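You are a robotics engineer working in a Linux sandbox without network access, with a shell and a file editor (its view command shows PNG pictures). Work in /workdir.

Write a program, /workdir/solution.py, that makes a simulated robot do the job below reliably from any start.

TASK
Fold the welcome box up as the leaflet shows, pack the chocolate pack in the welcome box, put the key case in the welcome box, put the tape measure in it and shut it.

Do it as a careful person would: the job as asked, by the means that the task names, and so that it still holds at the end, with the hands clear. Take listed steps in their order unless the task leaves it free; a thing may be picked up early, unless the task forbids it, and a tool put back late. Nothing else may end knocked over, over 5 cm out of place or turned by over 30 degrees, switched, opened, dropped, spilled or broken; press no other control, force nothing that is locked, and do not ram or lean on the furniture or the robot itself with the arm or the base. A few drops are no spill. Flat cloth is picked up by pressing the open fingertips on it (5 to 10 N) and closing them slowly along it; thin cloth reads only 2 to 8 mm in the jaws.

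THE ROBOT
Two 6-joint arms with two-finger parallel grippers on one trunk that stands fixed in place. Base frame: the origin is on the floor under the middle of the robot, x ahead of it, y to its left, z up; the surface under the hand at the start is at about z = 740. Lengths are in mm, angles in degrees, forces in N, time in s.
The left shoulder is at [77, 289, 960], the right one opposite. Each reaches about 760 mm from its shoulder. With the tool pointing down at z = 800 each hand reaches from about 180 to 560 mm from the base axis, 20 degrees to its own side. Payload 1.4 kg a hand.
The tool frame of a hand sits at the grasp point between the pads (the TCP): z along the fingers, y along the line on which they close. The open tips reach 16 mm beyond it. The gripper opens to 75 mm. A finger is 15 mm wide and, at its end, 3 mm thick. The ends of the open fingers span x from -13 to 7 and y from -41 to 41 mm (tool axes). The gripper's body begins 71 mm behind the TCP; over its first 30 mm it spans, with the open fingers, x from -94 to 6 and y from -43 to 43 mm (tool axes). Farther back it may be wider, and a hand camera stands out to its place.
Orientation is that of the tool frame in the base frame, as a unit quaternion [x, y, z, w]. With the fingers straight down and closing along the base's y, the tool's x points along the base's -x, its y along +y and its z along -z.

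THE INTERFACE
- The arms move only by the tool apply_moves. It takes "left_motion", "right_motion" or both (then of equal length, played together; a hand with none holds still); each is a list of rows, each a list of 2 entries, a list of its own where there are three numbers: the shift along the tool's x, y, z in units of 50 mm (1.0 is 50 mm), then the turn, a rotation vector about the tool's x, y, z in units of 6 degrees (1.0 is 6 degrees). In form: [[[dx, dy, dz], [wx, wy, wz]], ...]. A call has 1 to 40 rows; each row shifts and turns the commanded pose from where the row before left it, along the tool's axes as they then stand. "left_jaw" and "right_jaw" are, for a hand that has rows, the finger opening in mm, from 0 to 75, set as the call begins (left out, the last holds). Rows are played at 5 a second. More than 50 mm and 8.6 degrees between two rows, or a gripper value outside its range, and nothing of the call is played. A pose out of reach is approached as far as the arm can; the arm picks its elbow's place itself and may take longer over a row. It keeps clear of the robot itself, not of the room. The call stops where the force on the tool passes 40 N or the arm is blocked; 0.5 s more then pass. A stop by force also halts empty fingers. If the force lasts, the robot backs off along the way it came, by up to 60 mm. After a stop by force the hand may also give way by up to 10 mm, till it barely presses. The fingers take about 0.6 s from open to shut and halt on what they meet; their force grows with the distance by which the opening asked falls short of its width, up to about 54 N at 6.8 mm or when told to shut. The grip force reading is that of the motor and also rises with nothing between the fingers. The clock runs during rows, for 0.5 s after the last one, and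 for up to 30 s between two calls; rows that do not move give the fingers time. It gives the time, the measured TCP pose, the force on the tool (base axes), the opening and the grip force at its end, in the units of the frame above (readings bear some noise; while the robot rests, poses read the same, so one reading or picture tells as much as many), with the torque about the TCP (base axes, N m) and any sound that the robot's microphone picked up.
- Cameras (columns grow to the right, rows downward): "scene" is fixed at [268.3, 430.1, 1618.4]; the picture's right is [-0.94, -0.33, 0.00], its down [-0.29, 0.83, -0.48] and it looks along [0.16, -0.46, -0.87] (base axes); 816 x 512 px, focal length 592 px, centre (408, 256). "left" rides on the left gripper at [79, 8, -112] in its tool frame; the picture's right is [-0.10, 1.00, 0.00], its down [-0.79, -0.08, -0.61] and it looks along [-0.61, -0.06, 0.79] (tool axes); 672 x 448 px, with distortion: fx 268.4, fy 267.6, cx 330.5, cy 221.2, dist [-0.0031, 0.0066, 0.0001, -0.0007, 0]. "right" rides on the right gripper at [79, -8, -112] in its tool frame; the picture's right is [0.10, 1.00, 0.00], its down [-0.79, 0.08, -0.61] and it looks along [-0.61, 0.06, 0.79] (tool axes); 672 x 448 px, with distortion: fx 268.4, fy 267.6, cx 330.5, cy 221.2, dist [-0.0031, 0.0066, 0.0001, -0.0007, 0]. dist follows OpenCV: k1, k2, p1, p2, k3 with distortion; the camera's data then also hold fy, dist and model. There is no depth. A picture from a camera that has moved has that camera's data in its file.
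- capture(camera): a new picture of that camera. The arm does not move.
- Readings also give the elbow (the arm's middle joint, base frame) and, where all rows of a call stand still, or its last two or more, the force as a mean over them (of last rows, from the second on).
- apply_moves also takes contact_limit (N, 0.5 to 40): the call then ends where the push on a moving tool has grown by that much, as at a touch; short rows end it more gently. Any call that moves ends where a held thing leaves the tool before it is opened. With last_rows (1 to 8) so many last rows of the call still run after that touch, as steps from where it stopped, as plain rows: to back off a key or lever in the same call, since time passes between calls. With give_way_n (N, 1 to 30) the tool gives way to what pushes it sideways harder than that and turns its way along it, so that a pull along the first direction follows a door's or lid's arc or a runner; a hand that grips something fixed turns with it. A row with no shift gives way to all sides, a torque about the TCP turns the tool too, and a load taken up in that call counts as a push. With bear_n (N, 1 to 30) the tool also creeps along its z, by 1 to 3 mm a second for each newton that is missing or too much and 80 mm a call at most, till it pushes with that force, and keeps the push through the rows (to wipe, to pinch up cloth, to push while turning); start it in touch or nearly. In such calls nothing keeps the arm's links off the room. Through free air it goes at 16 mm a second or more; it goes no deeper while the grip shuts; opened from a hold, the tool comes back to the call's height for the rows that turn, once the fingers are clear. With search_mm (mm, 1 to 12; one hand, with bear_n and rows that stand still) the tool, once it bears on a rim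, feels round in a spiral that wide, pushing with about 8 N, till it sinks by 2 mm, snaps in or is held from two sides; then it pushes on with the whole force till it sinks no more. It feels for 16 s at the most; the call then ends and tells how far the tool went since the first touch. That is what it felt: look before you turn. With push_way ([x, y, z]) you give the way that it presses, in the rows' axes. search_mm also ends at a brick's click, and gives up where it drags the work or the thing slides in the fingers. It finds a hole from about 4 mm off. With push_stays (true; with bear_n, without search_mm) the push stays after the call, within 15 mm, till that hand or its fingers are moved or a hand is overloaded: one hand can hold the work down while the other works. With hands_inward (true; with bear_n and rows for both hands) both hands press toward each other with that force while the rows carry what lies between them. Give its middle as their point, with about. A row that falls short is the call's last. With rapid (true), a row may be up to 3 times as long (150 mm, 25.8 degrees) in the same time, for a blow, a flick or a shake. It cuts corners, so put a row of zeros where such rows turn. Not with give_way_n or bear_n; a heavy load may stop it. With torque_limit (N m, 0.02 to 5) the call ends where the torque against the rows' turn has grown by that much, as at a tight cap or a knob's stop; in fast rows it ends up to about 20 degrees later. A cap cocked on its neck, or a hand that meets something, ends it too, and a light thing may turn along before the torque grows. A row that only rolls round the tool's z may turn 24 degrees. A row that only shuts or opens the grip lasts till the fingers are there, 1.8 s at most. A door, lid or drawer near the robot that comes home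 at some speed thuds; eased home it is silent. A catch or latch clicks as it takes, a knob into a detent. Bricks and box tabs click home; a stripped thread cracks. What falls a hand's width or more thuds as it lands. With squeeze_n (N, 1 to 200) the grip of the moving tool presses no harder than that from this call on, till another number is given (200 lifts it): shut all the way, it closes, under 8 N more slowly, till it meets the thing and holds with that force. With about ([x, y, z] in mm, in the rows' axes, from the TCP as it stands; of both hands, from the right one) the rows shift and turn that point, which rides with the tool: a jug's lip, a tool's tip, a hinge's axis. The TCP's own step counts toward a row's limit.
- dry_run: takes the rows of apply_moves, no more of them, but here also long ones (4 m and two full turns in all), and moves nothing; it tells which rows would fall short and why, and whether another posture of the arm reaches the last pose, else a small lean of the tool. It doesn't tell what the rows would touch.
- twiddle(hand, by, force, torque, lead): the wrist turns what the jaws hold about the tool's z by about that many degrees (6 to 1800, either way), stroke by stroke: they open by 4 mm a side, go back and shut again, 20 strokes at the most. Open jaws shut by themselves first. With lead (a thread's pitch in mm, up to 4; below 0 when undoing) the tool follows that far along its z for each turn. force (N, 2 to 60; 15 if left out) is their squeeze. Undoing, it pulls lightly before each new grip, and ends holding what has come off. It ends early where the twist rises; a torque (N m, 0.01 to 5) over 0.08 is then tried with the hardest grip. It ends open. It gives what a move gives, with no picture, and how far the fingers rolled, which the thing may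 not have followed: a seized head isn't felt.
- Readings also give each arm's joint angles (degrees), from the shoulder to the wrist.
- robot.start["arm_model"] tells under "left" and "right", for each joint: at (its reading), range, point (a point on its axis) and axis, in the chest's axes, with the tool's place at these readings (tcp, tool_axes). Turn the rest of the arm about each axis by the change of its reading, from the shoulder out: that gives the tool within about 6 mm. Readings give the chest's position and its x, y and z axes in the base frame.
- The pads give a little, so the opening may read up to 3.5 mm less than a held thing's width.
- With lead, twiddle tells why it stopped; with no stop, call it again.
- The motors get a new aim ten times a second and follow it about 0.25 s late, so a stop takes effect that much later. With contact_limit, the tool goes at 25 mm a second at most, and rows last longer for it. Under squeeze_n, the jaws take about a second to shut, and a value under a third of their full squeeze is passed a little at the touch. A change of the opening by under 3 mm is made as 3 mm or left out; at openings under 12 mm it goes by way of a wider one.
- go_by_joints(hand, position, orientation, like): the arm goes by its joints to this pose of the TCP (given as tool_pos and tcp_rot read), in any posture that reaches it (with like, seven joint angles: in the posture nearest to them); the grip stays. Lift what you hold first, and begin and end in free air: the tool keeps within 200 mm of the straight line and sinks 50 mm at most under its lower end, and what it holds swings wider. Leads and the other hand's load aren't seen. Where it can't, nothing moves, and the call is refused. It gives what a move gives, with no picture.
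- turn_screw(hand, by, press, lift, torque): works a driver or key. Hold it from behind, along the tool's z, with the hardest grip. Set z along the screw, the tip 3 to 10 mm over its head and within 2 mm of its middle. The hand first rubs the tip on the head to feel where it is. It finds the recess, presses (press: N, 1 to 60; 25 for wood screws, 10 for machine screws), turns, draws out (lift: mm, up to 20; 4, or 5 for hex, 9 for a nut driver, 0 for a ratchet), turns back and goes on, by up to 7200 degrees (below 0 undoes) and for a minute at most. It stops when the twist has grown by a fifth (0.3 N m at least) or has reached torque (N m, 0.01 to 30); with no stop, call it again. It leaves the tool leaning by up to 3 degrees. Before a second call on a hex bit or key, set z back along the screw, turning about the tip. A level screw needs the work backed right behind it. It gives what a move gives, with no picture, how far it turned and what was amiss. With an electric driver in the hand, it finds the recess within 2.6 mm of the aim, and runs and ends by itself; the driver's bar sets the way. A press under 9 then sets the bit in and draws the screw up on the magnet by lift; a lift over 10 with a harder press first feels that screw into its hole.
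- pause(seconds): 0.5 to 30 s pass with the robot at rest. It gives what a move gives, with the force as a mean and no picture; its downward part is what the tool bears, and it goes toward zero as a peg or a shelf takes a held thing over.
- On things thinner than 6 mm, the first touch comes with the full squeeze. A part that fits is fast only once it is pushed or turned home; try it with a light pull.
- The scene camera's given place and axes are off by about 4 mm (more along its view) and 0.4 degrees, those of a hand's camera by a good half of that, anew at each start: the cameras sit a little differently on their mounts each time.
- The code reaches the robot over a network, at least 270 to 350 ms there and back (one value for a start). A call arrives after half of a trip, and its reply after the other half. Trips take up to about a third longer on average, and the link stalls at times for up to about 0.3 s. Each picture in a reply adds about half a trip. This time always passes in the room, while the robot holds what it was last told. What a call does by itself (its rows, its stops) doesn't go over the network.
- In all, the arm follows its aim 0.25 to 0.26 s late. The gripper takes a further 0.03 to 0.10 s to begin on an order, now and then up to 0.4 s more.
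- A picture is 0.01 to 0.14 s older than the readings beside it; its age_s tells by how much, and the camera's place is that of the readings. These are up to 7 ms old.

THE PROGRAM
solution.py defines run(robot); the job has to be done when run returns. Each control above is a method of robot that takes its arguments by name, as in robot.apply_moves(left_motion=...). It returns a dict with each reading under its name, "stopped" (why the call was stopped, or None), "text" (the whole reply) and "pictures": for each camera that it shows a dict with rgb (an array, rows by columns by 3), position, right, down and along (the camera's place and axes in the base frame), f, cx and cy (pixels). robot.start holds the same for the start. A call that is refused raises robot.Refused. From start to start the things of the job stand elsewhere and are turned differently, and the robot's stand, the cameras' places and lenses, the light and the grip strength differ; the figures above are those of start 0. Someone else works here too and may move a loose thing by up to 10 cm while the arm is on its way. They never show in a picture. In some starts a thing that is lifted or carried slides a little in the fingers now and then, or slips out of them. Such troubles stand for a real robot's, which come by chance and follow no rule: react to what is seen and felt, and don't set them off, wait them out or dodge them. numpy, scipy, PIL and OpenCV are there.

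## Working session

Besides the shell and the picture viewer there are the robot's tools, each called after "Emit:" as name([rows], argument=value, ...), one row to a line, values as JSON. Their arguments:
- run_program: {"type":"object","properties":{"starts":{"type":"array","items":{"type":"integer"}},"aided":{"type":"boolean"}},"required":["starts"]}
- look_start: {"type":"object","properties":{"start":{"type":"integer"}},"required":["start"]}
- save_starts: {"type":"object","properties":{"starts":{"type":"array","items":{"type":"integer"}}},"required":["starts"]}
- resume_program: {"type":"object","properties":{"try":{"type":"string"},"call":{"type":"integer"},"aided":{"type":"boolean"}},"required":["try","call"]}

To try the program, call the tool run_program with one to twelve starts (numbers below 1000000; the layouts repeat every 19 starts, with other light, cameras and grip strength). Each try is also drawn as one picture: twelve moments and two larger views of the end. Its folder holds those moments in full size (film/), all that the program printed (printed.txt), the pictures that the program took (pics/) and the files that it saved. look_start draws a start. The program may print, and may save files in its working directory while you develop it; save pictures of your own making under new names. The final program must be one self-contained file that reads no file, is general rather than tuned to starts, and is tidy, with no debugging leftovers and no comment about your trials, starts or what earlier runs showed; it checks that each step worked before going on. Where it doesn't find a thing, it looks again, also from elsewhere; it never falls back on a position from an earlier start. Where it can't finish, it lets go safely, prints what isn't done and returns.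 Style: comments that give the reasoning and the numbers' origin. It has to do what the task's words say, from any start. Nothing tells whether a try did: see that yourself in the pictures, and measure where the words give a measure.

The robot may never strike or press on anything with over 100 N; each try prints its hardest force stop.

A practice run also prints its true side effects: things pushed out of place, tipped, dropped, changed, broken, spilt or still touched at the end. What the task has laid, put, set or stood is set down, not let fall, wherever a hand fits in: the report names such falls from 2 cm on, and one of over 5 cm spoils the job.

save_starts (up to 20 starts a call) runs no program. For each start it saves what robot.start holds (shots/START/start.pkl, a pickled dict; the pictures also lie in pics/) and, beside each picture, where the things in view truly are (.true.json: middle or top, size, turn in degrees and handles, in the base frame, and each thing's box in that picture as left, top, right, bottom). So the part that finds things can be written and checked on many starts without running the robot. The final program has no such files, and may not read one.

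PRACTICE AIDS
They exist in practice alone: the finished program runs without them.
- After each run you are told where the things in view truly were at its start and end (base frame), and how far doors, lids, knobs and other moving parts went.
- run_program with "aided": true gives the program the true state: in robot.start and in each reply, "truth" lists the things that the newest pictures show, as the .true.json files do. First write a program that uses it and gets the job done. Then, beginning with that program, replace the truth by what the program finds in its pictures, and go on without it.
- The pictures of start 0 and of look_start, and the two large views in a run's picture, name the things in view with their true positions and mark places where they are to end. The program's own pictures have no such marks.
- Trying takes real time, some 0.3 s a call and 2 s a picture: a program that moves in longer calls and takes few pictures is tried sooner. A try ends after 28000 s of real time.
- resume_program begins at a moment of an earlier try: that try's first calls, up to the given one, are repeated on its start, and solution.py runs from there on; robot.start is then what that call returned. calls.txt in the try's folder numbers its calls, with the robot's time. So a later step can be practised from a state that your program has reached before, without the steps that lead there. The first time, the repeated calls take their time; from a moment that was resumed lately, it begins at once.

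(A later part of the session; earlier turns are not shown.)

```bash
cd /workdir; cat dev/p/80_*
```

```text
# ---------------------------------------------------------------- the walls

# Folded card keeps about 0.58 of the greatest angle at which it was held, once it has been held for three times its
# creep time of 4 s. So a wall that is to stand upright has to be bent almost flat and kept there.
SET_TIME = 12.0


def crosswise(rig):
    """The planes across the back and the front crease while the box stands turned, each worked by the hand on its side."""
    behind = "left" if place_of(rig.belief.box())[2] > 0 else "right"
    return Across(rig, behind, (1, 0)), Across(rig, OTHER[behind], (-1, 0), -24)


def overbend(rig, plane, stations, moment, pitch):
    """Push the front or back wall over with shut fingertips, let it take its set and ease it back."""
    hand = plane.hand
    poses, pushes = plane.arc(HALF_DEPTH, stations, moment, pitch)
    rig.move({hand: poses}, 100, push={hand: pushes})
    state(rig, 'over')  # dev
    # From 135 degrees on the ears' roots wedge against the side flaps; another 4 N take the wall to about 145.
    rig.move({}, push={hand: pushes[-1] + 4 * unit(pushes[-1])})
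    state(rig, 'firmer')  # dev
    rig.wait(SET_TIME)
    state(rig, 'held')  # dev
    poses, pushes = plane.arc(HALF_DEPTH, [stations[-1], (120, 55, 42), (66, 55, 30)], 0, pitch)
    rig.move({hand: poses}, 120, push={hand: pushes})


def fold_back(rig):
    """Fold the back wall up: first by the lid's far end, then right over with the fingertips."""
    back, front = crosswise(rig)
    far, near = back.hand, front.hand
    holder = Across(rig, near, (-1, 0))
    rig.travel({near: holder.at(14, 60, 45)}, jaws={near: 0})
    rig.move({near: holder.at(14, 12, 45)})
    rig.hold_down(near, holder.at(14, 1, 45, outer=3), 20)
    if rig.angles["back"] < 38:
        radius, angle = take_flap(rig, back, HALF_DEPTH, WALL + LID + TUCK, "tuck", 8, 29)
        rig.angles["back"] = 48
        swing_flap(rig, back, HALF_DEPTH, radius, [angle, 35, 60, 88, 96], 340)
        state(rig, 'swung')  # dev
        rig.wait(7)
        swing_flap(rig, back, HALF_DEPTH, radius, [96, 88, 60, 56])
        rig.move({}, jaws={far: 30}, wait=2)
        rig.move({far: back.polar(HALF_DEPTH, radius + 55, 54, 54, 12)})
    begin = max(30, rig.angles["back"] - 20)
    rig.travel({far: [back.at(315, 150, 42, 10), back.at(270, 55, 28, 10)]}, jaws={far: 0})
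    rig.move({far: back.arc(HALF_DEPTH, [(begin - 1, 55, 28), (begin, 55, 28)], 0, 10)[0]}, 140)
    state(rig, 'behind')  # dev
    rig.angles.update(back=85, lid=-3)
    stations = [(55, 55, 28), (80, 55, 32), (100, 55, 42), (135, 55, 52), (158, 53, 58)]
    overbend(rig, back, [(begin, 55, 28)] + [s for s in stations if s[0] > begin], 340, 10)
    rig.let_up()
    rig.move({far: [back.at(170, 70, 34, 10), back.at(240, 130, 50, 10)], near: [holder.at(30, 25, 45), holder.at(120, 120, 55)]}, 160)
    rig.belief.box_moved(5, 3)


def fold_front(rig):
    """Fold the front wall up. It is too short to be lifted by its edge, so the blank is tipped back by its lid first."""
    back, front = crosswise(rig)
    far, near = back.hand, front.hand
    holder = Across(rig, far, (1, 0), -24)
    rig.travel({near: [front.at(165, 50, 32), front.at(150, 5, 30)]}, jaws={near: 0})
    if rig.angles["front"] < 20:
        radius, angle = take_flap(rig, back, HALF_DEPTH, WALL + LID + TUCK, "tuck", 8, 29)
        swing_flap(rig, back, HALF_DEPTH, radius, [angle, angle - 28])
        state(rig, 'tipped')  # dev
        begin = 14
        rig.move({near: front.at(114, 4, 30)}, 80)
        swing_flap(rig, back, HALF_DEPTH, radius, [angle - 28, angle - 4])
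        rig.move({}, jaws={far: 30}, wait=2)
        rig.move({far: rig.eased(far, back.polar(HALF_DEPTH, radius + 50, angle - 4, angle - 4, 12))})
        state(rig, 'let go')  # dev
    else:
        begin = rig.angles["front"] - 12
        rig.move({near: front.arc(HALF_DEPTH, [(begin - 1, 55, 30), (begin, 55, 30)], 0)[0]}, 80)
        rig.travel({far: rig.eased(far, holder.at(170, 275, 70, 10))})
    inward = [rig.eased(far, T) for T in (holder.at(25, 275, 80, 10), holder.at(10, 140, 86, 5))] + [holder.at(14, 12, 84, 5)]
    rig.move({far: inward}, 160, jaws={far: 0})
    rig.hold_down(far, holder.at(16, 1, 83, 5), 22)
    state(rig, 'hold')  # dev
    rig.angles["front"] = 85
    stations = [(40, 55, 30), (75, 55, 32), (100, 55, 40), (158, 55, 42)]
    overbend(rig, front, [(begin, 55, 30)] + [s for s in stations if s[0] > begin], 240, 0)
    rig.let_up()
    rig.move({near: [front.at(135, 60, 40), front.at(170, 120, 65)]}, 160)
    rig.move({far: inward[::-1] + [rig.eased(far, holder.at(200, 275, 75, 10))]}, 160)
    rig.belief.box_moved(4, 2)


def fold_ears(rig, hand):
    """Fold in the ears on one side that stand out, while the other hand holds the floor down."""
    other = OTHER[hand]

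    def holder(v, z):
        return rig.belief.box() @ pose([5, 0, z], turn([0, -12, 0])) @ sided(other, (0, v, 0), -90, 20)

    def behind_ear(wall, angle, pitch, elevation, radius=38.0):
        """The tips 5 mm behind the ear, low on it so that the hand passes under the lid's wing; and the push there."""
        P = panel_poses({wall: rig.angles[wall], f"left {wall} ear": angle})[f"left {wall} ear"]
        up = HALF_DEPTH + np.interp(angle, [90, 130], [18, 13])
        point = carry(P, [up if wall == "back" else -up, 100 + radius, CARD / 2 - 5])
        return inbox(rig, hand, point, 0, pitch, elevation), (box_vector(rig, hand, 2.2 * P[:3, 2]) - 0.5 * UP) * (angle > 0)

    rig.travel({other: holder(25, 110)}, jaws={other: 0})
    rig.move({other: holder(25, 12)}, 140)
    rig.hold_down(other, holder(25, 3), 18)
    rig.travel({hand: inbox(rig, hand, (0, 225, 70), 0, 5, 45)}, jaws={hand: 0})
    for wall, way in (("back", 1), ("front", -1)):
        name = f"{hand} {wall} ear"
        if rig.angles[name] >= EAR_IN:
            continue
        angles = [min(rig.angles[name], 0) - 22, -10, 10, 30, 50, 70, 90, 110, 130, 150 if way > 0 else 143]
        # Behind the back ear the hand has to lean forward as it comes round, to stay off the back wall.
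        leans = [(np.interp(a, [30, 90, 150], [0, 20, 32]), np.interp(a, [30, 150], [38, 32])) if way > 0 else (0, 42) for a in angles]
        poses, pushes = zip(*[behind_ear(wall, a, *lean) for a, lean in zip(angles, leans)])
        behind = abs(carry(inv(rig.belief.box()) @ poses[0], TIP)[0]) + 12
        rig.move({hand: [inbox(rig, hand, (85 * way, 205, 45), 0, 0, 40), inbox(rig, hand, (behind * way, 172, 22), 0, 0, 40), poses[0]]}, 160)
        rig.angles[name] = 92
        rig.move({hand: list(poses[1:])}, 120, push={hand: pushes[1:]})
        state(rig, 'ear', [hand])  # dev
        rig.wait(8)
        path = [*poses[-2:4:-1], behind_ear(wall, 60, *leans[5], 70)[0], inbox(rig, hand, (0, 205, 55), 0, 8, 42)]
        rig.move({hand: path}, 160, push={hand: np.zeros((len(path), 3))})
    rig.let_up()
    rig.move({other: [holder(25, 20), holder(25, 120)]}, 160)
    rig.move({hand: inbox(rig, hand, (-20, 230, 120), -20, 10, 65)}, 160)
    rig.belief.box_moved(4, 2)


def square_walls(rig, hand):
    """Folding the ears leaves both walls leaning out, and the ears then stand too high for the side walls to roll over.

    One hand sets the front wall upright and keeps it so; the other brings the back wall forward by the lid's wing."""
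    other = OTHER[hand]
    front, back, lid = (rig.angles[name] for name in ("front", "back", "lid"))
    wing = rig.angles[hand + " wing"] + 8
    rig.travel({other: on_front(rig, other, front, 110), hand: on_wing(rig, hand, wing, lid, back, 90, 70)}, jaws={other: 36, hand: 50})
    rig.move({other: on_front(rig, other, front), hand: on_wing(rig, hand, wing, lid, back)}, 80)
    rig.move({}, jaws=dict.fromkeys(HANDS, 0), wait=4)
    state(rig, 'pinch %.1f %.1f' % (rig.width('left'), rig.width('right')))  # dev
    if min(rig.width(h) for h in HANDS) < 1:
        raise Snag("the fingers missed the front wall or the wing")
    rig.angles.update(front=85, back=85, lid=lid + 2)
    rig.move({other: on_front(rig, other, 91)}, 60, push={other: -5 * UP})
    rig.move({hand: [on_wing(rig, hand, wing, *angles) for angles in np.linspace([lid, back], [lid + 5, 93], 4)[1:]]}, 80)
    state(rig, 'upright')  # dev
    rig.wait(2)
    rig.move({other: on_front(rig, other, 87), hand: on_wing(rig, hand, wing, lid + 3, 87)}, 60, push={other: np.zeros(3)})
    rig.move({}, jaws=dict.fromkeys(HANDS, 30), wait=2)
    rig.move({other: on_front(rig, other, 87, 110), hand: on_wing(rig, hand, wing, lid + 3, 87, 90, 70)})
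    rig.belief.box_moved(4, 2)


def rolled(rig, hand):
    return rig.angles[hand + " top"] + rig.angles[hand + " inner"]


def roll_side(rig, hand):
    """Fold the outer side wall up and roll its inner wall over the ears."""
    plane = Across(rig, hand, (0, SIDE[hand]), -4)

    def behind_inner(outer, roll, opening=70.0, off=3.0):
        """The inner finger just behind the inner wall, which is rolled by `roll` from the outer one; and the wall's normal.

        The hand leans more and more to the front, to stay off the lid's wing and the other hand."""
        P = panel_poses({"left outer": outer, "left top": roll / 2, "left inner": roll / 2})["left inner"]
        point = carry(P, [0, 227, CARD / 2 - off])
        elevation = np.interp(outer + roll, [50, 70, 100, 145, 175, 205, 220], [36, 38, 49, 55, 73, 88, 90])
        pitch = np.interp(outer + roll, [50, 145, 210, 240], [22, 30, 37, 44])
        return plane.at(*point[1:], elevation, pitch, -opening / 2), plane.force(*P[1:3, 2])

    outer, roll = rig.angles[hand + " outer"], rolled(rig, hand)
    if outer < 35 and roll < 45:
        radius, angle = take_flap(rig, plane, HALF_WIDTH, SIDE_FLAP, hand + " inner", 7, 18)
        rig.angles[hand + " outer"], outer, roll = 47, 47, 6
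        swing_flap(rig, plane, HALF_WIDTH, radius, [angle, 35, 60, 88], 200)
        state(rig, 'swung', [hand])  # dev
        rig.wait(5)
        swing_flap(rig, plane, HALF_WIDTH, radius, [88, 60, 56])
        rig.move({}, jaws={hand: 30}, wait=1)
        rig.move({hand: plane.polar(HALF_WIDTH, 170, 56, 56, 12)})
    rig.angles.update({hand + " outer": 52, hand + " top": 45, hand + " inner": 40})
    if roll < 45:
        # The inner finger raises the flap and rolls it over.
        entry = behind_inner(outer - 7, roll)[0]
        rig.travel({hand: rig.eased(hand, entry @ pose([0, 0, -55]))}, jaws={hand: 70})
        rig.move({hand: entry})
        state(rig, 'behind', [hand])  # dev
        for stations, force in ((((55, 12), (68, 18), (80, 22), (87, 30)), 1.5), (((86, 45), (86, 60), (86, 75)), 3)):
            poses, normals = zip(*[behind_inner(max(o, outer), max(r, roll + 5)) for o, r in stations])
            rig.move({hand: list(poses)}, 80, push={hand: force * np.array(normals)})
            state(rig, 'roll', [hand])  # dev
    else:
        # A flap that has sprung back half rolled would only roll further, so the outer finger raises it.
        poses = [plane.at(HALF_WIDTH + 55 * cosd(a) + 3 * sind(a), 55 * sind(a), 34, 22, 35) for a in np.linspace(outer - 14, 90, 6)]
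        rig.travel({hand: rig.eased(hand, poses[0] @ pose([0, 0, -55]))}, jaws={hand: 70})
        rig.move({hand: poses}, 80, push={hand: plane.force(-2.5, 0)})
        state(rig, 'raised', [hand])  # dev
    # The outer finger ends up behind the outer wall and keeps it upright.
    for roll, opening in ((90, 60), (105, 57), (120, 53), (135, 45), (150, 35)):
        rig.move({hand: behind_inner(89, roll, opening)[0]}, 60, jaws={hand: opening}, push={hand: plane.force(-1, -2.5)})
        state(rig, 'roll %d' % roll, [hand])  # dev
        if rig.tip(hand)[2] > carry(rig.goal[hand], TIP)[2] + 12:
            raise Snag("the inner wall is caught on an ear")
    rig.angles.update({hand + " outer": 90, hand + " top": 86, hand + " inner": 94})


def floor_holder(rig, hand, z):
    """Shut fingertips over the floor at the hand's own end of the box, leaning to the front, away from the lid."""
    return inbox(rig, hand, (-5, 58, z), 0, 25, 82)


def fold_side(rig, hand):
    """Roll one side wall over and lock it, while the other hand holds the floor down."""
    other = OTHER[hand]
    if min(rig.angles["front"], rig.angles["back"]) < 82 and not any(rig.locked.values()):
        # The wing that is pinched stays a little bent, so it had better be the far one, unless this flap is in the way.
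        square_walls(rig, other if rig.angles[hand + " outer"] < 20 else hand)
        inspect(rig)
    rig.travel({other: floor_holder(rig, other, 110)}, jaws={other: 0})
    rig.move({other: floor_holder(rig, other, 15)}, 140)
    rig.hold_down(other, floor_holder(rig, other, 5), 18)
    if rolled(rig, hand) < 150:
        roll_side(rig, hand)
    else:
        rig.travel({hand: astride(rig, hand, 94, 105)}, jaws={hand: 40})
        rig.move({hand: astride(rig, hand, 92, 36)}, 80)
    lock_side(rig, hand)
    rig.let_up()
    rig.move({other: [floor_holder(rig, other, z) for z in (30, 120)]}, 140)
    rig.belief.box_moved(4, 2)


def astride(rig, hand, v, z):
    """The jaws astride the side wall and leaning along it, so that their slanted part can press on its top."""
    return inbox(rig, hand, (28, v, z), 0, 45)


def lock_side(rig, hand):
    """Squeeze the doubled side wall and press it down, which seats the inner wall's two tabs in the floor."""
    clicks = rig.clicks
    rig.move({hand: astride(rig, hand, 92, 28)}, 60, jaws={hand: 28}, push={hand: np.zeros(3)})
    rig.move({hand: astride(rig, hand, 98, 26)}, 60, jaws={hand: 17}, wait=2)
    rig.move({hand: astride(rig, hand, 99, 21)}, push={hand: -12 * UP})
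    for opening in (12, 8):
        rig.move({}, jaws={hand: opening}, wait=4)
    state(rig, 'squeezed %.1f' % rig.width(hand), [hand])  # dev
    rig.move({}, push={hand: np.zeros(3)})
    rig.move({}, jaws={hand: 24}, wait=2)
    rig.move({hand: astride(rig, hand, 100, 19)}, push={hand: -20 * UP})
    state(rig, 'pressed', [hand])  # dev
    rig.move({}, push={hand: np.zeros(3)})
    rig.move({hand: [astride(rig, hand, 100, 45), inbox(rig, hand, (10, 105, 110), 0, 30)]}, 100)
    rig.locked[hand] += rig.clicks - clicks
```

```bash
cd /workdir; cat dev/p/85_* dev/p/90_*
```

```text
# ---------------------------------------------------------------- the things to be packed

def item_outline(name, place):
    length, width = ITEMS[name][:2]
    return carry(box_at(place), np.array([[1, 1, 0], [-1, 1, 0], [-1, -1, 0], [1, -1, 0]]) * [length / 2, width / 2, 0])[:, :2]


def grip_at(point, yaw, pitch):
    return resting(point, attitude(yaw, pitch))


def choose_grip(rig, name, place):
    """The hand, yaw and pitch that take the thing across its width with the least lean; None if it is out of reach."""
    length, width = ITEMS[name][:2]
    hand = "left" if place[1] > rig.belief.box()[1, 3] else "right"
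    poses = panel_poses(rig.angles)
    points, _, owners = edge_points(PANELS, 15, True)
    card = carry(rig.belief.box(), [carry(poses[owner], point) for point, owner in zip(points, owners)])
    best = (0, None)
    for pitch in (10, 20, 30, 40):
        for yaw in (place[2] + np.arange(0, 360, 90 if length == width else 180) + 180) % 360 - 180:
            low, high = (grip_at([*place[:2], TABLE + z], yaw, pitch) for z in (3, 60))
            room = min(rig.posture(hand, low)[1], rig.posture(hand, high)[1], 16)
            # The corners of the gripper's body and the camera have to stay off the box.
            body = carry(low, [[x, y, -70] for x in (-94, -45, 6) for y in (-60, 60)] + [[90, 0, -115]])
            clear = min(np.linalg.norm(body[:, None] - card, axis=2).min(), 35)
            worth = room - 2 - pitch / 10 + (clear - 35) / 4 + 9
            if room > 3 and worth > best[0]:
                best = (worth, (hand, yaw, pitch))
    return best[1]


def rake(rig, name, place, to):
    """Pull a thing that lies too far out toward `to`, with the half open fingers set down behind it."""
    hand = "left" if place[1] > rig.belief.box()[1, 3] else "right"
    way = unit(np.r_[place[:2] - to, 0])
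    behind = ((item_outline(name, place) - place[:2]) @ way[:2]).max()
    yaw, stroke = np.degrees(np.arctan2(way[1], way[0])), np.linalg.norm(place[:2] - to)

    def fork(distance, height):
        return grip_at([*(place[:2] + distance * way[:2]), TABLE + height], yaw, pitch)

    for pitch in range(20, 61, 5):
        if min(rig.posture(hand, fork(behind + 32, z))[1] for z in (3, 45)) > 5:
            break
    rig.travel({hand: [rig.eased(hand, fork(0, 130)), fork(behind + 32, 45)]}, jaws={hand: 28})
    rig.move({hand: [fork(behind + 32, 4), fork(behind + 8 - stroke, 4), fork(behind + 22 - stroke, 6)]}, 70)
    rig.move({hand: fork(behind + 22 - stroke, 60)})
    rig.travel({hand: rig.eased(hand, fork(-stroke, 150))})


def pick(rig, name, free):
    """Take a thing and lift it by 3 cm. Gives the hand and its pitch; `free` maps the room on the table."""
    width, squeeze = ITEMS[name][1:3]
    place = find_item(rig, name)
    for _ in range(6):
        grip = choose_grip(rig, name, place)
        if grip is None:
            rake(rig, name, place, free.spot(name, place))
            place = find_item(rig, name)
            continue
        hand, yaw, pitch = grip
        hover = grip_at([*place[:2], TABLE + 60], yaw, pitch)
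        far = np.linalg.norm(gap(rig.goal[hand], hover)[:3]) > 40 or np.linalg.norm(gap(rig.goal[hand], hover)[3:]) > 30
        rig.travel({hand: [rig.eased(hand, pose(60 * UP) @ hover)] * int(far) + [hover]}, jaws={hand: 75}, wait=1)
        # The thing may have been moved meanwhile, so it only counts as found when it is seen from right above.
        seen = sight_item(rig, name, rig.look(hand))
        if seen is None:
            place = find_item(rig, name)
            continue
        step = 90 if ITEMS[name][0] == width else 180
        yaw += (seen[2] - yaw + step / 2) % step - step / 2
        moved, place = np.linalg.norm(seen[:2] - place[:2]), seen
        rig.items[name] = place
        if moved < 20 and abs(yaw - grip[1]) < 15:
            break
    else:
        raise Snag(f"the {name} could not be reached")
    rig.move({hand: grip_at([*place[:2], TABLE + 26], yaw, pitch)})
    rig.settle(hand, within=1.2)
    rig.move({hand: grip_at([*place[:2], TABLE + 3], yaw, pitch)}, 60)
    rig.move({hand: rig.goal[hand]}, jaws={hand: 0}, wait=12, squeeze_n=squeeze)
    state(rig, 'grip %.1f %.1f' % (rig.width(hand), rig.reply[hand + '_grip_force']), [hand])  # dev
    if abs(rig.width(hand) - width + 1) > 5:
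        raise Snag(f"the fingers missed the {name}")
    rig.move({hand: pose(27 * UP) @ rig.goal[hand]}, 80, holding=True)
    check_held(rig, hand, name)
    return hand, pitch


def check_held(rig, hand, name):
    if rig.width(hand) < ITEMS[name][1] - 7:
        raise Snag(f"the {name} slipped out of the fingers")


def set_down(rig, hand, name, T, rise):
    """Lower the held thing from just above T until it lies, let it go and rise."""
    rig.settle(hand, within=1.2)
    check_held(rig, hand, name)
    rig.move({hand: pose(-2 * UP) @ T}, 30)
    state(rig, 'down', [hand])  # dev
    rig.move({}, jaws={hand: ITEMS[name][1] + 9}, wait=3)
    rig.move({hand: [pose(20 * UP) @ T, rig.eased(hand, pose(rise * UP) @ T)]}, squeeze_n=200)


class FreeRoom:
    """A map of the table that tells how far each place is from everything that the box and the hands will sweep."""

    CELL, CORNER = 4.0, np.array([0.0, -800.0])

    def __init__(self, rig, outlines, nearest):
        self.rig, self.outlines, self.nearest = rig, outlines, nearest

    def distances(self, outlines):
        free = np.ones((250, 400), np.uint8)
        for outline in outlines:
            cv2.fillPoly(free, [np.round((outline - self.CORNER) / self.CELL).astype(np.int32)[:, ::-1]], 0)
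        return self.CELL * cv2.distanceTransform(free, cv2.DIST_L2, 5)

    def in_the_way(self, name):
        return (self.distances(self.outlines)[self.distances([item_outline(name, self.rig.items[name])]) == 0] < 16).any()

    def spot(self, name, place):
        """The nearest place that is clear for this thing and within easy reach."""
        others = [item_outline(other, p) for other, p in self.rig.items.items() if other != name]
        x, y = self.CELL * np.mgrid[:250, :400] + self.CORNER[:, None, None]
        room = np.minimum(self.distances(self.outlines), self.distances(others) - 12) - np.hypot(*ITEMS[name][:2]) / 2
        reach = np.hypot(x - 60, y - 300 * np.sign(place[1] - self.rig.belief.box()[1, 3]))
        lack = np.maximum(22 - room, 0) + np.maximum(reach - 450, 0) + np.maximum(self.nearest - x, 0)
        best = np.unravel_index((np.hypot(x - place[0], y - place[1]) + 20 * lack).argmin(), x.shape)
        return np.array([x[best], y[best]])


def swept_outlines(start, turned, home):
    """What the blank and the fingers that lift its flaps cover of the table while it is folded."""
    def drawn(place, lines):
        return [carry(box_at(place), [[*p[:2], 0] for p in line])[:, :2] for line in lines]

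    flat = [line for *_, line in PANELS.values()]
    sides = [line for name, (*_, line) in PANELS.items() if name.split()[-1] in ("floor", "outer", "top", "inner")]
    outlines = drawn(turned, [[(300, -45), (365, -45), (365, 45), (300, 45)]])
    outlines += drawn(home, [[(-45, -305), (45, -305), (45, 305), (-45, 305)]])
    for place in swing_places(start, turned):
        outlines += drawn(place, flat)
    for place in np.linspace(turned, home, 10):
        outlines += drawn(place, sides)
    return outlines


def set_aside(rig, name, free):
    """Move a thing out of the blank's way, carrying it low."""
    hand, pitch = pick(rig, name, free)
    spot = free.spot(name, rig.items[name])
    yaw = np.degrees(np.arctan2(spot[1] - 300 * SIDE[hand], spot[0] - 60)) - 30 * SIDE[hand]
    T = grip_at([*spot, TABLE + 3], yaw, pitch)
    carry_level(rig, hand, [pose(27 * UP) @ T, pose(10 * UP) @ T])
    set_down(rig, hand, name, T, 130)
    rig.items[name] = np.array([*spot, yaw])


def carry_level(rig, hand, stops):
    """Carry a thing by way of these poses; the hand only turns about the upright, and never through its blind side."""
    path, last = [], rig.goal[hand]
    for T in stops:
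        was, now = [(np.degrees(np.arctan2(-P[0, 1], P[1, 1])) + 40 * SIDE[hand] + 180) % 360 for P in (last, T)]
        for t in (0.25, 0.5, 0.75, 1):
            path.append(rig.eased(hand, tip_at((1 - t) * carry(last, TIP) + t * carry(T, TIP),
                                               turn(t * (now - was) * UP) @ last[:3, :3]), 2))
        last = T
    rig.move({hand: path}, 130, holding=True)


def pack(rig, name, free):
    """Lay a thing along the middle of the box, on top of those that are in it."""
    hand, pitch = pick(rig, name, free)
    here = rig.tip(hand)

    def over(v, z):
        return grip_at(carry(rig.belief.box(), [4, v * SIDE[hand], z]), place_of(rig.belief.box())[2] - 90 * SIDE[hand], pitch)

    # The thing is brought low to the box's side and lifted only there, so that it would not fall far.
    beside = np.clip(carry(inv(rig.belief.box()), here)[1] * SIDE[hand], 0, 200)
    height = CARD + THICKNESS * len(rig.packed) + 3
    carry_level(rig, hand, [over(max(beside, 185), 32), over(max(beside, 185) - 10, 96), over(0, 96), over(0, height + 14)])
    set_down(rig, hand, name, over(0, height), 105 - height)
    del rig.items[name]


# ---------------------------------------------------------------- the lid

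def tuck_frame(lid, tuck):
    return lid_frame(lid) @ pose([0, 0, LID], turn([0, -tuck, 0]))


def both(function):
    return {hand: function(hand) for hand in HANDS}


def open_lid(rig):
    """Bend the lid back, out of the way of the hands that pack."""
    hand, other = HANDS

    def holder(z):
        return floor_holder(rig, other, z)

    def against(lid):
        return inbox(rig, hand, carry(lid_frame(lid), [-7, 50, 100]), 0, 40, 78)

    rig.travel({other: holder(110), hand: inbox(rig, hand, (-20, 120, 180), 0, 40, 78)}, jaws=dict.fromkeys(HANDS, 0))
    rig.move({other: holder(15), hand: against(rig.angles["lid"] + 15)})
    rig.hold_down(other, holder(5), 15)
    angles = np.linspace(rig.angles["lid"], -50, 5)
    rig.angles["lid"] = -22
    rig.move({hand: [against(a) for a in angles]}, 100, push={hand: [box_vector(rig, hand, 2 * lid_frame(a)[:3, 0]) for a in angles]})
    rig.wait(8)
    rig.move({hand: [against(a) for a in (-30, -10, 10)]}, push={hand: np.zeros((3, 3))})
    rig.let_up()
    rig.move({other: [holder(20), holder(120)], hand: [against(10), inbox(rig, hand, (-10, 150, 180), 0, 30, 78)]}, 160)
    rig.belief.box_moved(4, 2)


def swing_wings(rig):
    """Pinch both wings and fold them in. The hands' pulls cancel, so the box needs no holding."""
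    lid = rig.angles["lid"]
    begin = both(lambda hand: rig.angles[hand + " wing"] + 8)

    def wing(hand, angle, lid, *place):
        return on_wing(rig, hand, angle, lid, 90, *place)

    rig.travel(both(lambda h: wing(h, begin[h], lid, 90, 70)), jaws=dict.fromkeys(HANDS, 50))
    rig.move(both(lambda h: wing(h, begin[h], lid)), 80)
    rig.move({}, jaws=dict.fromkeys(HANDS, 0), wait=4)
    state(rig, 'pinch %.1f %.1f' % (rig.width('left'), rig.width('right')))  # dev
    if min(rig.width(hand) for hand in HANDS) < 1:
        raise Snag("the fingers missed a wing")
    rig.angles.update({"lid": 3, "left wing": 52, "right wing": 52})
    rig.move(both(lambda h: [wing(h, a, lid) for a in np.linspace(begin[h], 98, 7)[1:]]), 140, push=dict.fromkeys(HANDS, -2 * UP))
    # The lid is brought upright on the way, where the next step reaches it best.
    rig.move(both(lambda h: [wing(h, 98, a) for a in np.linspace(lid, 16, 4)[1:]]), 80, push=dict.fromkeys(HANDS, -3 * UP))
    state(rig, 'up')  # dev
    rig.wait(7)
    rig.move(both(lambda h: [wing(h, a, 6) for a in (85, 70, 55)]), 150, push=dict.fromkeys(HANDS, np.zeros(3)))
    rig.move({}, jaws=dict.fromkeys(HANDS, 24), wait=2)
    rig.move(both(lambda h: wing(h, 55, 6, 80, 70)))
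    rig.belief.box_moved(5, 3)


def clamp_wings(rig):
    """Squeeze each wing almost flat against the lid between the jaws, so that it then stands square."""
    lid = rig.angles["lid"]

    def clamp(hand, depth, opening, space, yaw, lid=lid):
        """The tips `depth` past the lid's side edge, the rear finger `space` behind the lid."""
        middle = space - opening / 2
        point = (depth * sind(yaw) + middle * cosd(yaw), 92.5 - depth * cosd(yaw) + middle * sind(yaw), 64)
        return rig.belief.box() @ lid_frame(lid) @ sided(hand, point, yaw - 90, 57)

    rig.travel(both(lambda h: clamp(h, -70, 46, 0, 10)), jaws=dict.fromkeys(HANDS, 46))
    rig.move(both(lambda h: clamp(h, -45, 46, 12, -10)))
    rig.move(both(lambda h: [clamp(h, -10, 46, 12, -10), clamp(h, 12, 46, 12, -10), clamp(h, 32, 46, 8, -2)]), 60)
    state(rig, 'in')  # dev
    rig.angles.update({"lid": 8, "left wing": 90, "right wing": 90})
    for opening in (36, 28, 22):
        rig.move(both(lambda h: clamp(h, 32, opening, 2, 0)), 60, jaws=dict.fromkeys(HANDS, opening), wait=2)
    rig.move(both(lambda h: clamp(h, 32, 22, 2, 0, 12)), 100)
    state(rig, 'clamped')  # dev
    rig.wait(SET_TIME)
    rig.move(both(lambda h: clamp(h, 32, 40, 5, 0, 10)), jaws=dict.fromkeys(HANDS, 40), wait=2)
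    rig.move(both(lambda h: [clamp(h, -15, 40, 5, 0, 10), clamp(h, -60, 40, 0, 0, 10)]), 80)
    rig.belief.box_moved(5, 3)


def crease_tuck(rig):
    """Fold the tuck flap. The lid is leant back as the flap comes down, or the wrist could not follow it."""
    hand, other = HANDS
    lid, tuck = rig.angles["lid"], rig.angles["tuck"]

    def on_tuck(lid, tuck, v=60.0, radius=33.0):
        return rig.belief.box() @ tuck_frame(lid, tuck) @ sided(hand, (0, v, radius), -90, 36)

    rig.travel({other: on_front(rig, other, 90, 105), hand: on_tuck(lid, tuck, 125, 75)}, jaws={other: 30, hand: 50})
    rig.move({other: on_front(rig, other, 90), hand: on_tuck(lid, tuck)}, 100)
    rig.move({}, jaws=dict.fromkeys(HANDS, 0), wait=4)
    state(rig, 'pinch %.1f %.1f' % (rig.width('left'), rig.width('right')))  # dev
    if min(rig.width(h) for h in HANDS) < 1:
        raise Snag("the fingers missed the tuck flap or the front wall")
    rig.angles.update(lid=-2, tuck=46)
    stations = [s for s in ((9, 20), (2, 40), (-6, 60), (-15, 80), (-24, 100)) if s[1] > tuck + 8]
    rig.move({hand: [on_tuck(*s) for s in stations]}, 100)
    state(rig, 'creased')  # dev
    rig.wait(8)
    rig.move({hand: [on_tuck(-15, 80), on_tuck(-4, 62)]}, 140)
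    rig.move({}, jaws={hand: 30, other: 24}, wait=2)
    rig.move({hand: on_tuck(-4, 62, 125, 75), other: on_front(rig, other, 90, 110)})
    rig.belief.box_moved(4, 2)


def shut_lid(rig):
    """Close the lid with the open jaws astride the tuck's crease: one finger keeps the flap bent in while the other
    brings the lid down. The second hand stands behind the back wall, or the box would slide away."""
    hand, other = HANDS

    def fork(point, opening, tilt, finger):
        """The front (-1) or rear (1) fingertip on `point`, the line of the jaws rising by `tilt` toward the back."""
        middle = point - finger * opening / 2 * np.array([cosd(tilt), 0, sind(tilt)])
        return inbox(rig, hand, (middle[0], 10, middle[2] + 3.5), -90, 40, 90 + tilt)

    def on_tuck(lid, tuck, opening, radius=34.0, off=2.0):
        return fork(carry(tuck_frame(lid, tuck), [off, 0, radius]), opening, 15, -1)

    def on_lid(lid, off=1.5):
        return fork(carry(lid_frame(lid), [off, 0, 65]), 75, 10, 1)

    def press(lid, tuck, newtons):
        return box_vector(rig, hand, -newtons * tuck_frame(lid, tuck)[:3, 0])

    def backstop(u, v, z):
        return rig.belief.box() @ pose([u, 0, z], turn([0, 15, 0])) @ sided(other, (0, v, 0), -80, 45)

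    def resist():
        return box_vector(rig, other, (np.clip(rig.firmer(other) @ rig.belief.box()[:3, 0], -7, 0), 0, 0))

    begin = np.array([rig.angles["lid"], rig.angles["tuck"]])
    rig.travel({hand: [inbox(rig, hand, (0, 140, 270), -90, 50), on_tuck(*begin, 60, 30, 35)],
                other: [backstop(70, 200, 140)]}, jaws={hand: 60, other: 0})
    stations = np.linspace([*begin, 0], [43, 68, 2.6], 5)
    rig.angles.update(lid=90, tuck=90)
    rig.move({hand: [on_tuck(*s[:2], 60) for s in stations]}, 70, push={hand: [press(*s) for s in stations]})
    state(rig, 'half', [hand])  # dev
    rig.move({other: [backstop(80, 120, 70), backstop(80, 10, 58), backstop(67, 10, 58)]})
    rig.move({hand: [on_tuck(44, 85, 60), on_tuck(45, 100, 60)]}, 60,
             push={hand: [press(44, 85, 3.5), press(45, 100, 4.5)], other: box_vector(rig, other, (-3, 0, 0))})
    state(rig, '100')  # dev
    # The flap's end clears the front wall at a lid angle of 54 to 58 degrees if it is bent by 108 or more.
    for lid, tuck, radius, opening, extra in ((46, 111, 34, 60, (0.8, 0, 0)), (48, 112, 34, 46, (0, 0, 0)), (56, 111, 34, 43, (0, 0, -0.5)),
                                              (63, 111, 32, 43, (0, 0, -0.5)), (70, 109, 29, 43, (0, 0, -0.5))):
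        rig.move({hand: on_tuck(lid, tuck, opening, radius)}, 50, jaws={hand: opening}, wait=1,
                 push={hand: rig.firmer(hand) + box_vector(rig, hand, extra), other: resist()})
        state(rig, str((lid, tuck)))  # dev
    rig.move({hand: on_lid(70)}, 50, jaws={hand: 75}, push={hand: -4 * UP, other: np.zeros(3)}, wait=1)
    rig.move({hand: [on_lid(a) for a in (76, 83, 90)]}, 60, push={hand: [-6 * UP] * 3})
    rig.move({}, push={hand: -14 * UP})
    state(rig, 'pressed')  # dev
    rig.wait(SET_TIME)
    rig.move({}, push={hand: np.zeros(3)})
    rig.move({hand: on_lid(90, 70), other: backstop(88, 70, 90)}, 80)
    rig.belief.box_moved(6, 4)
```

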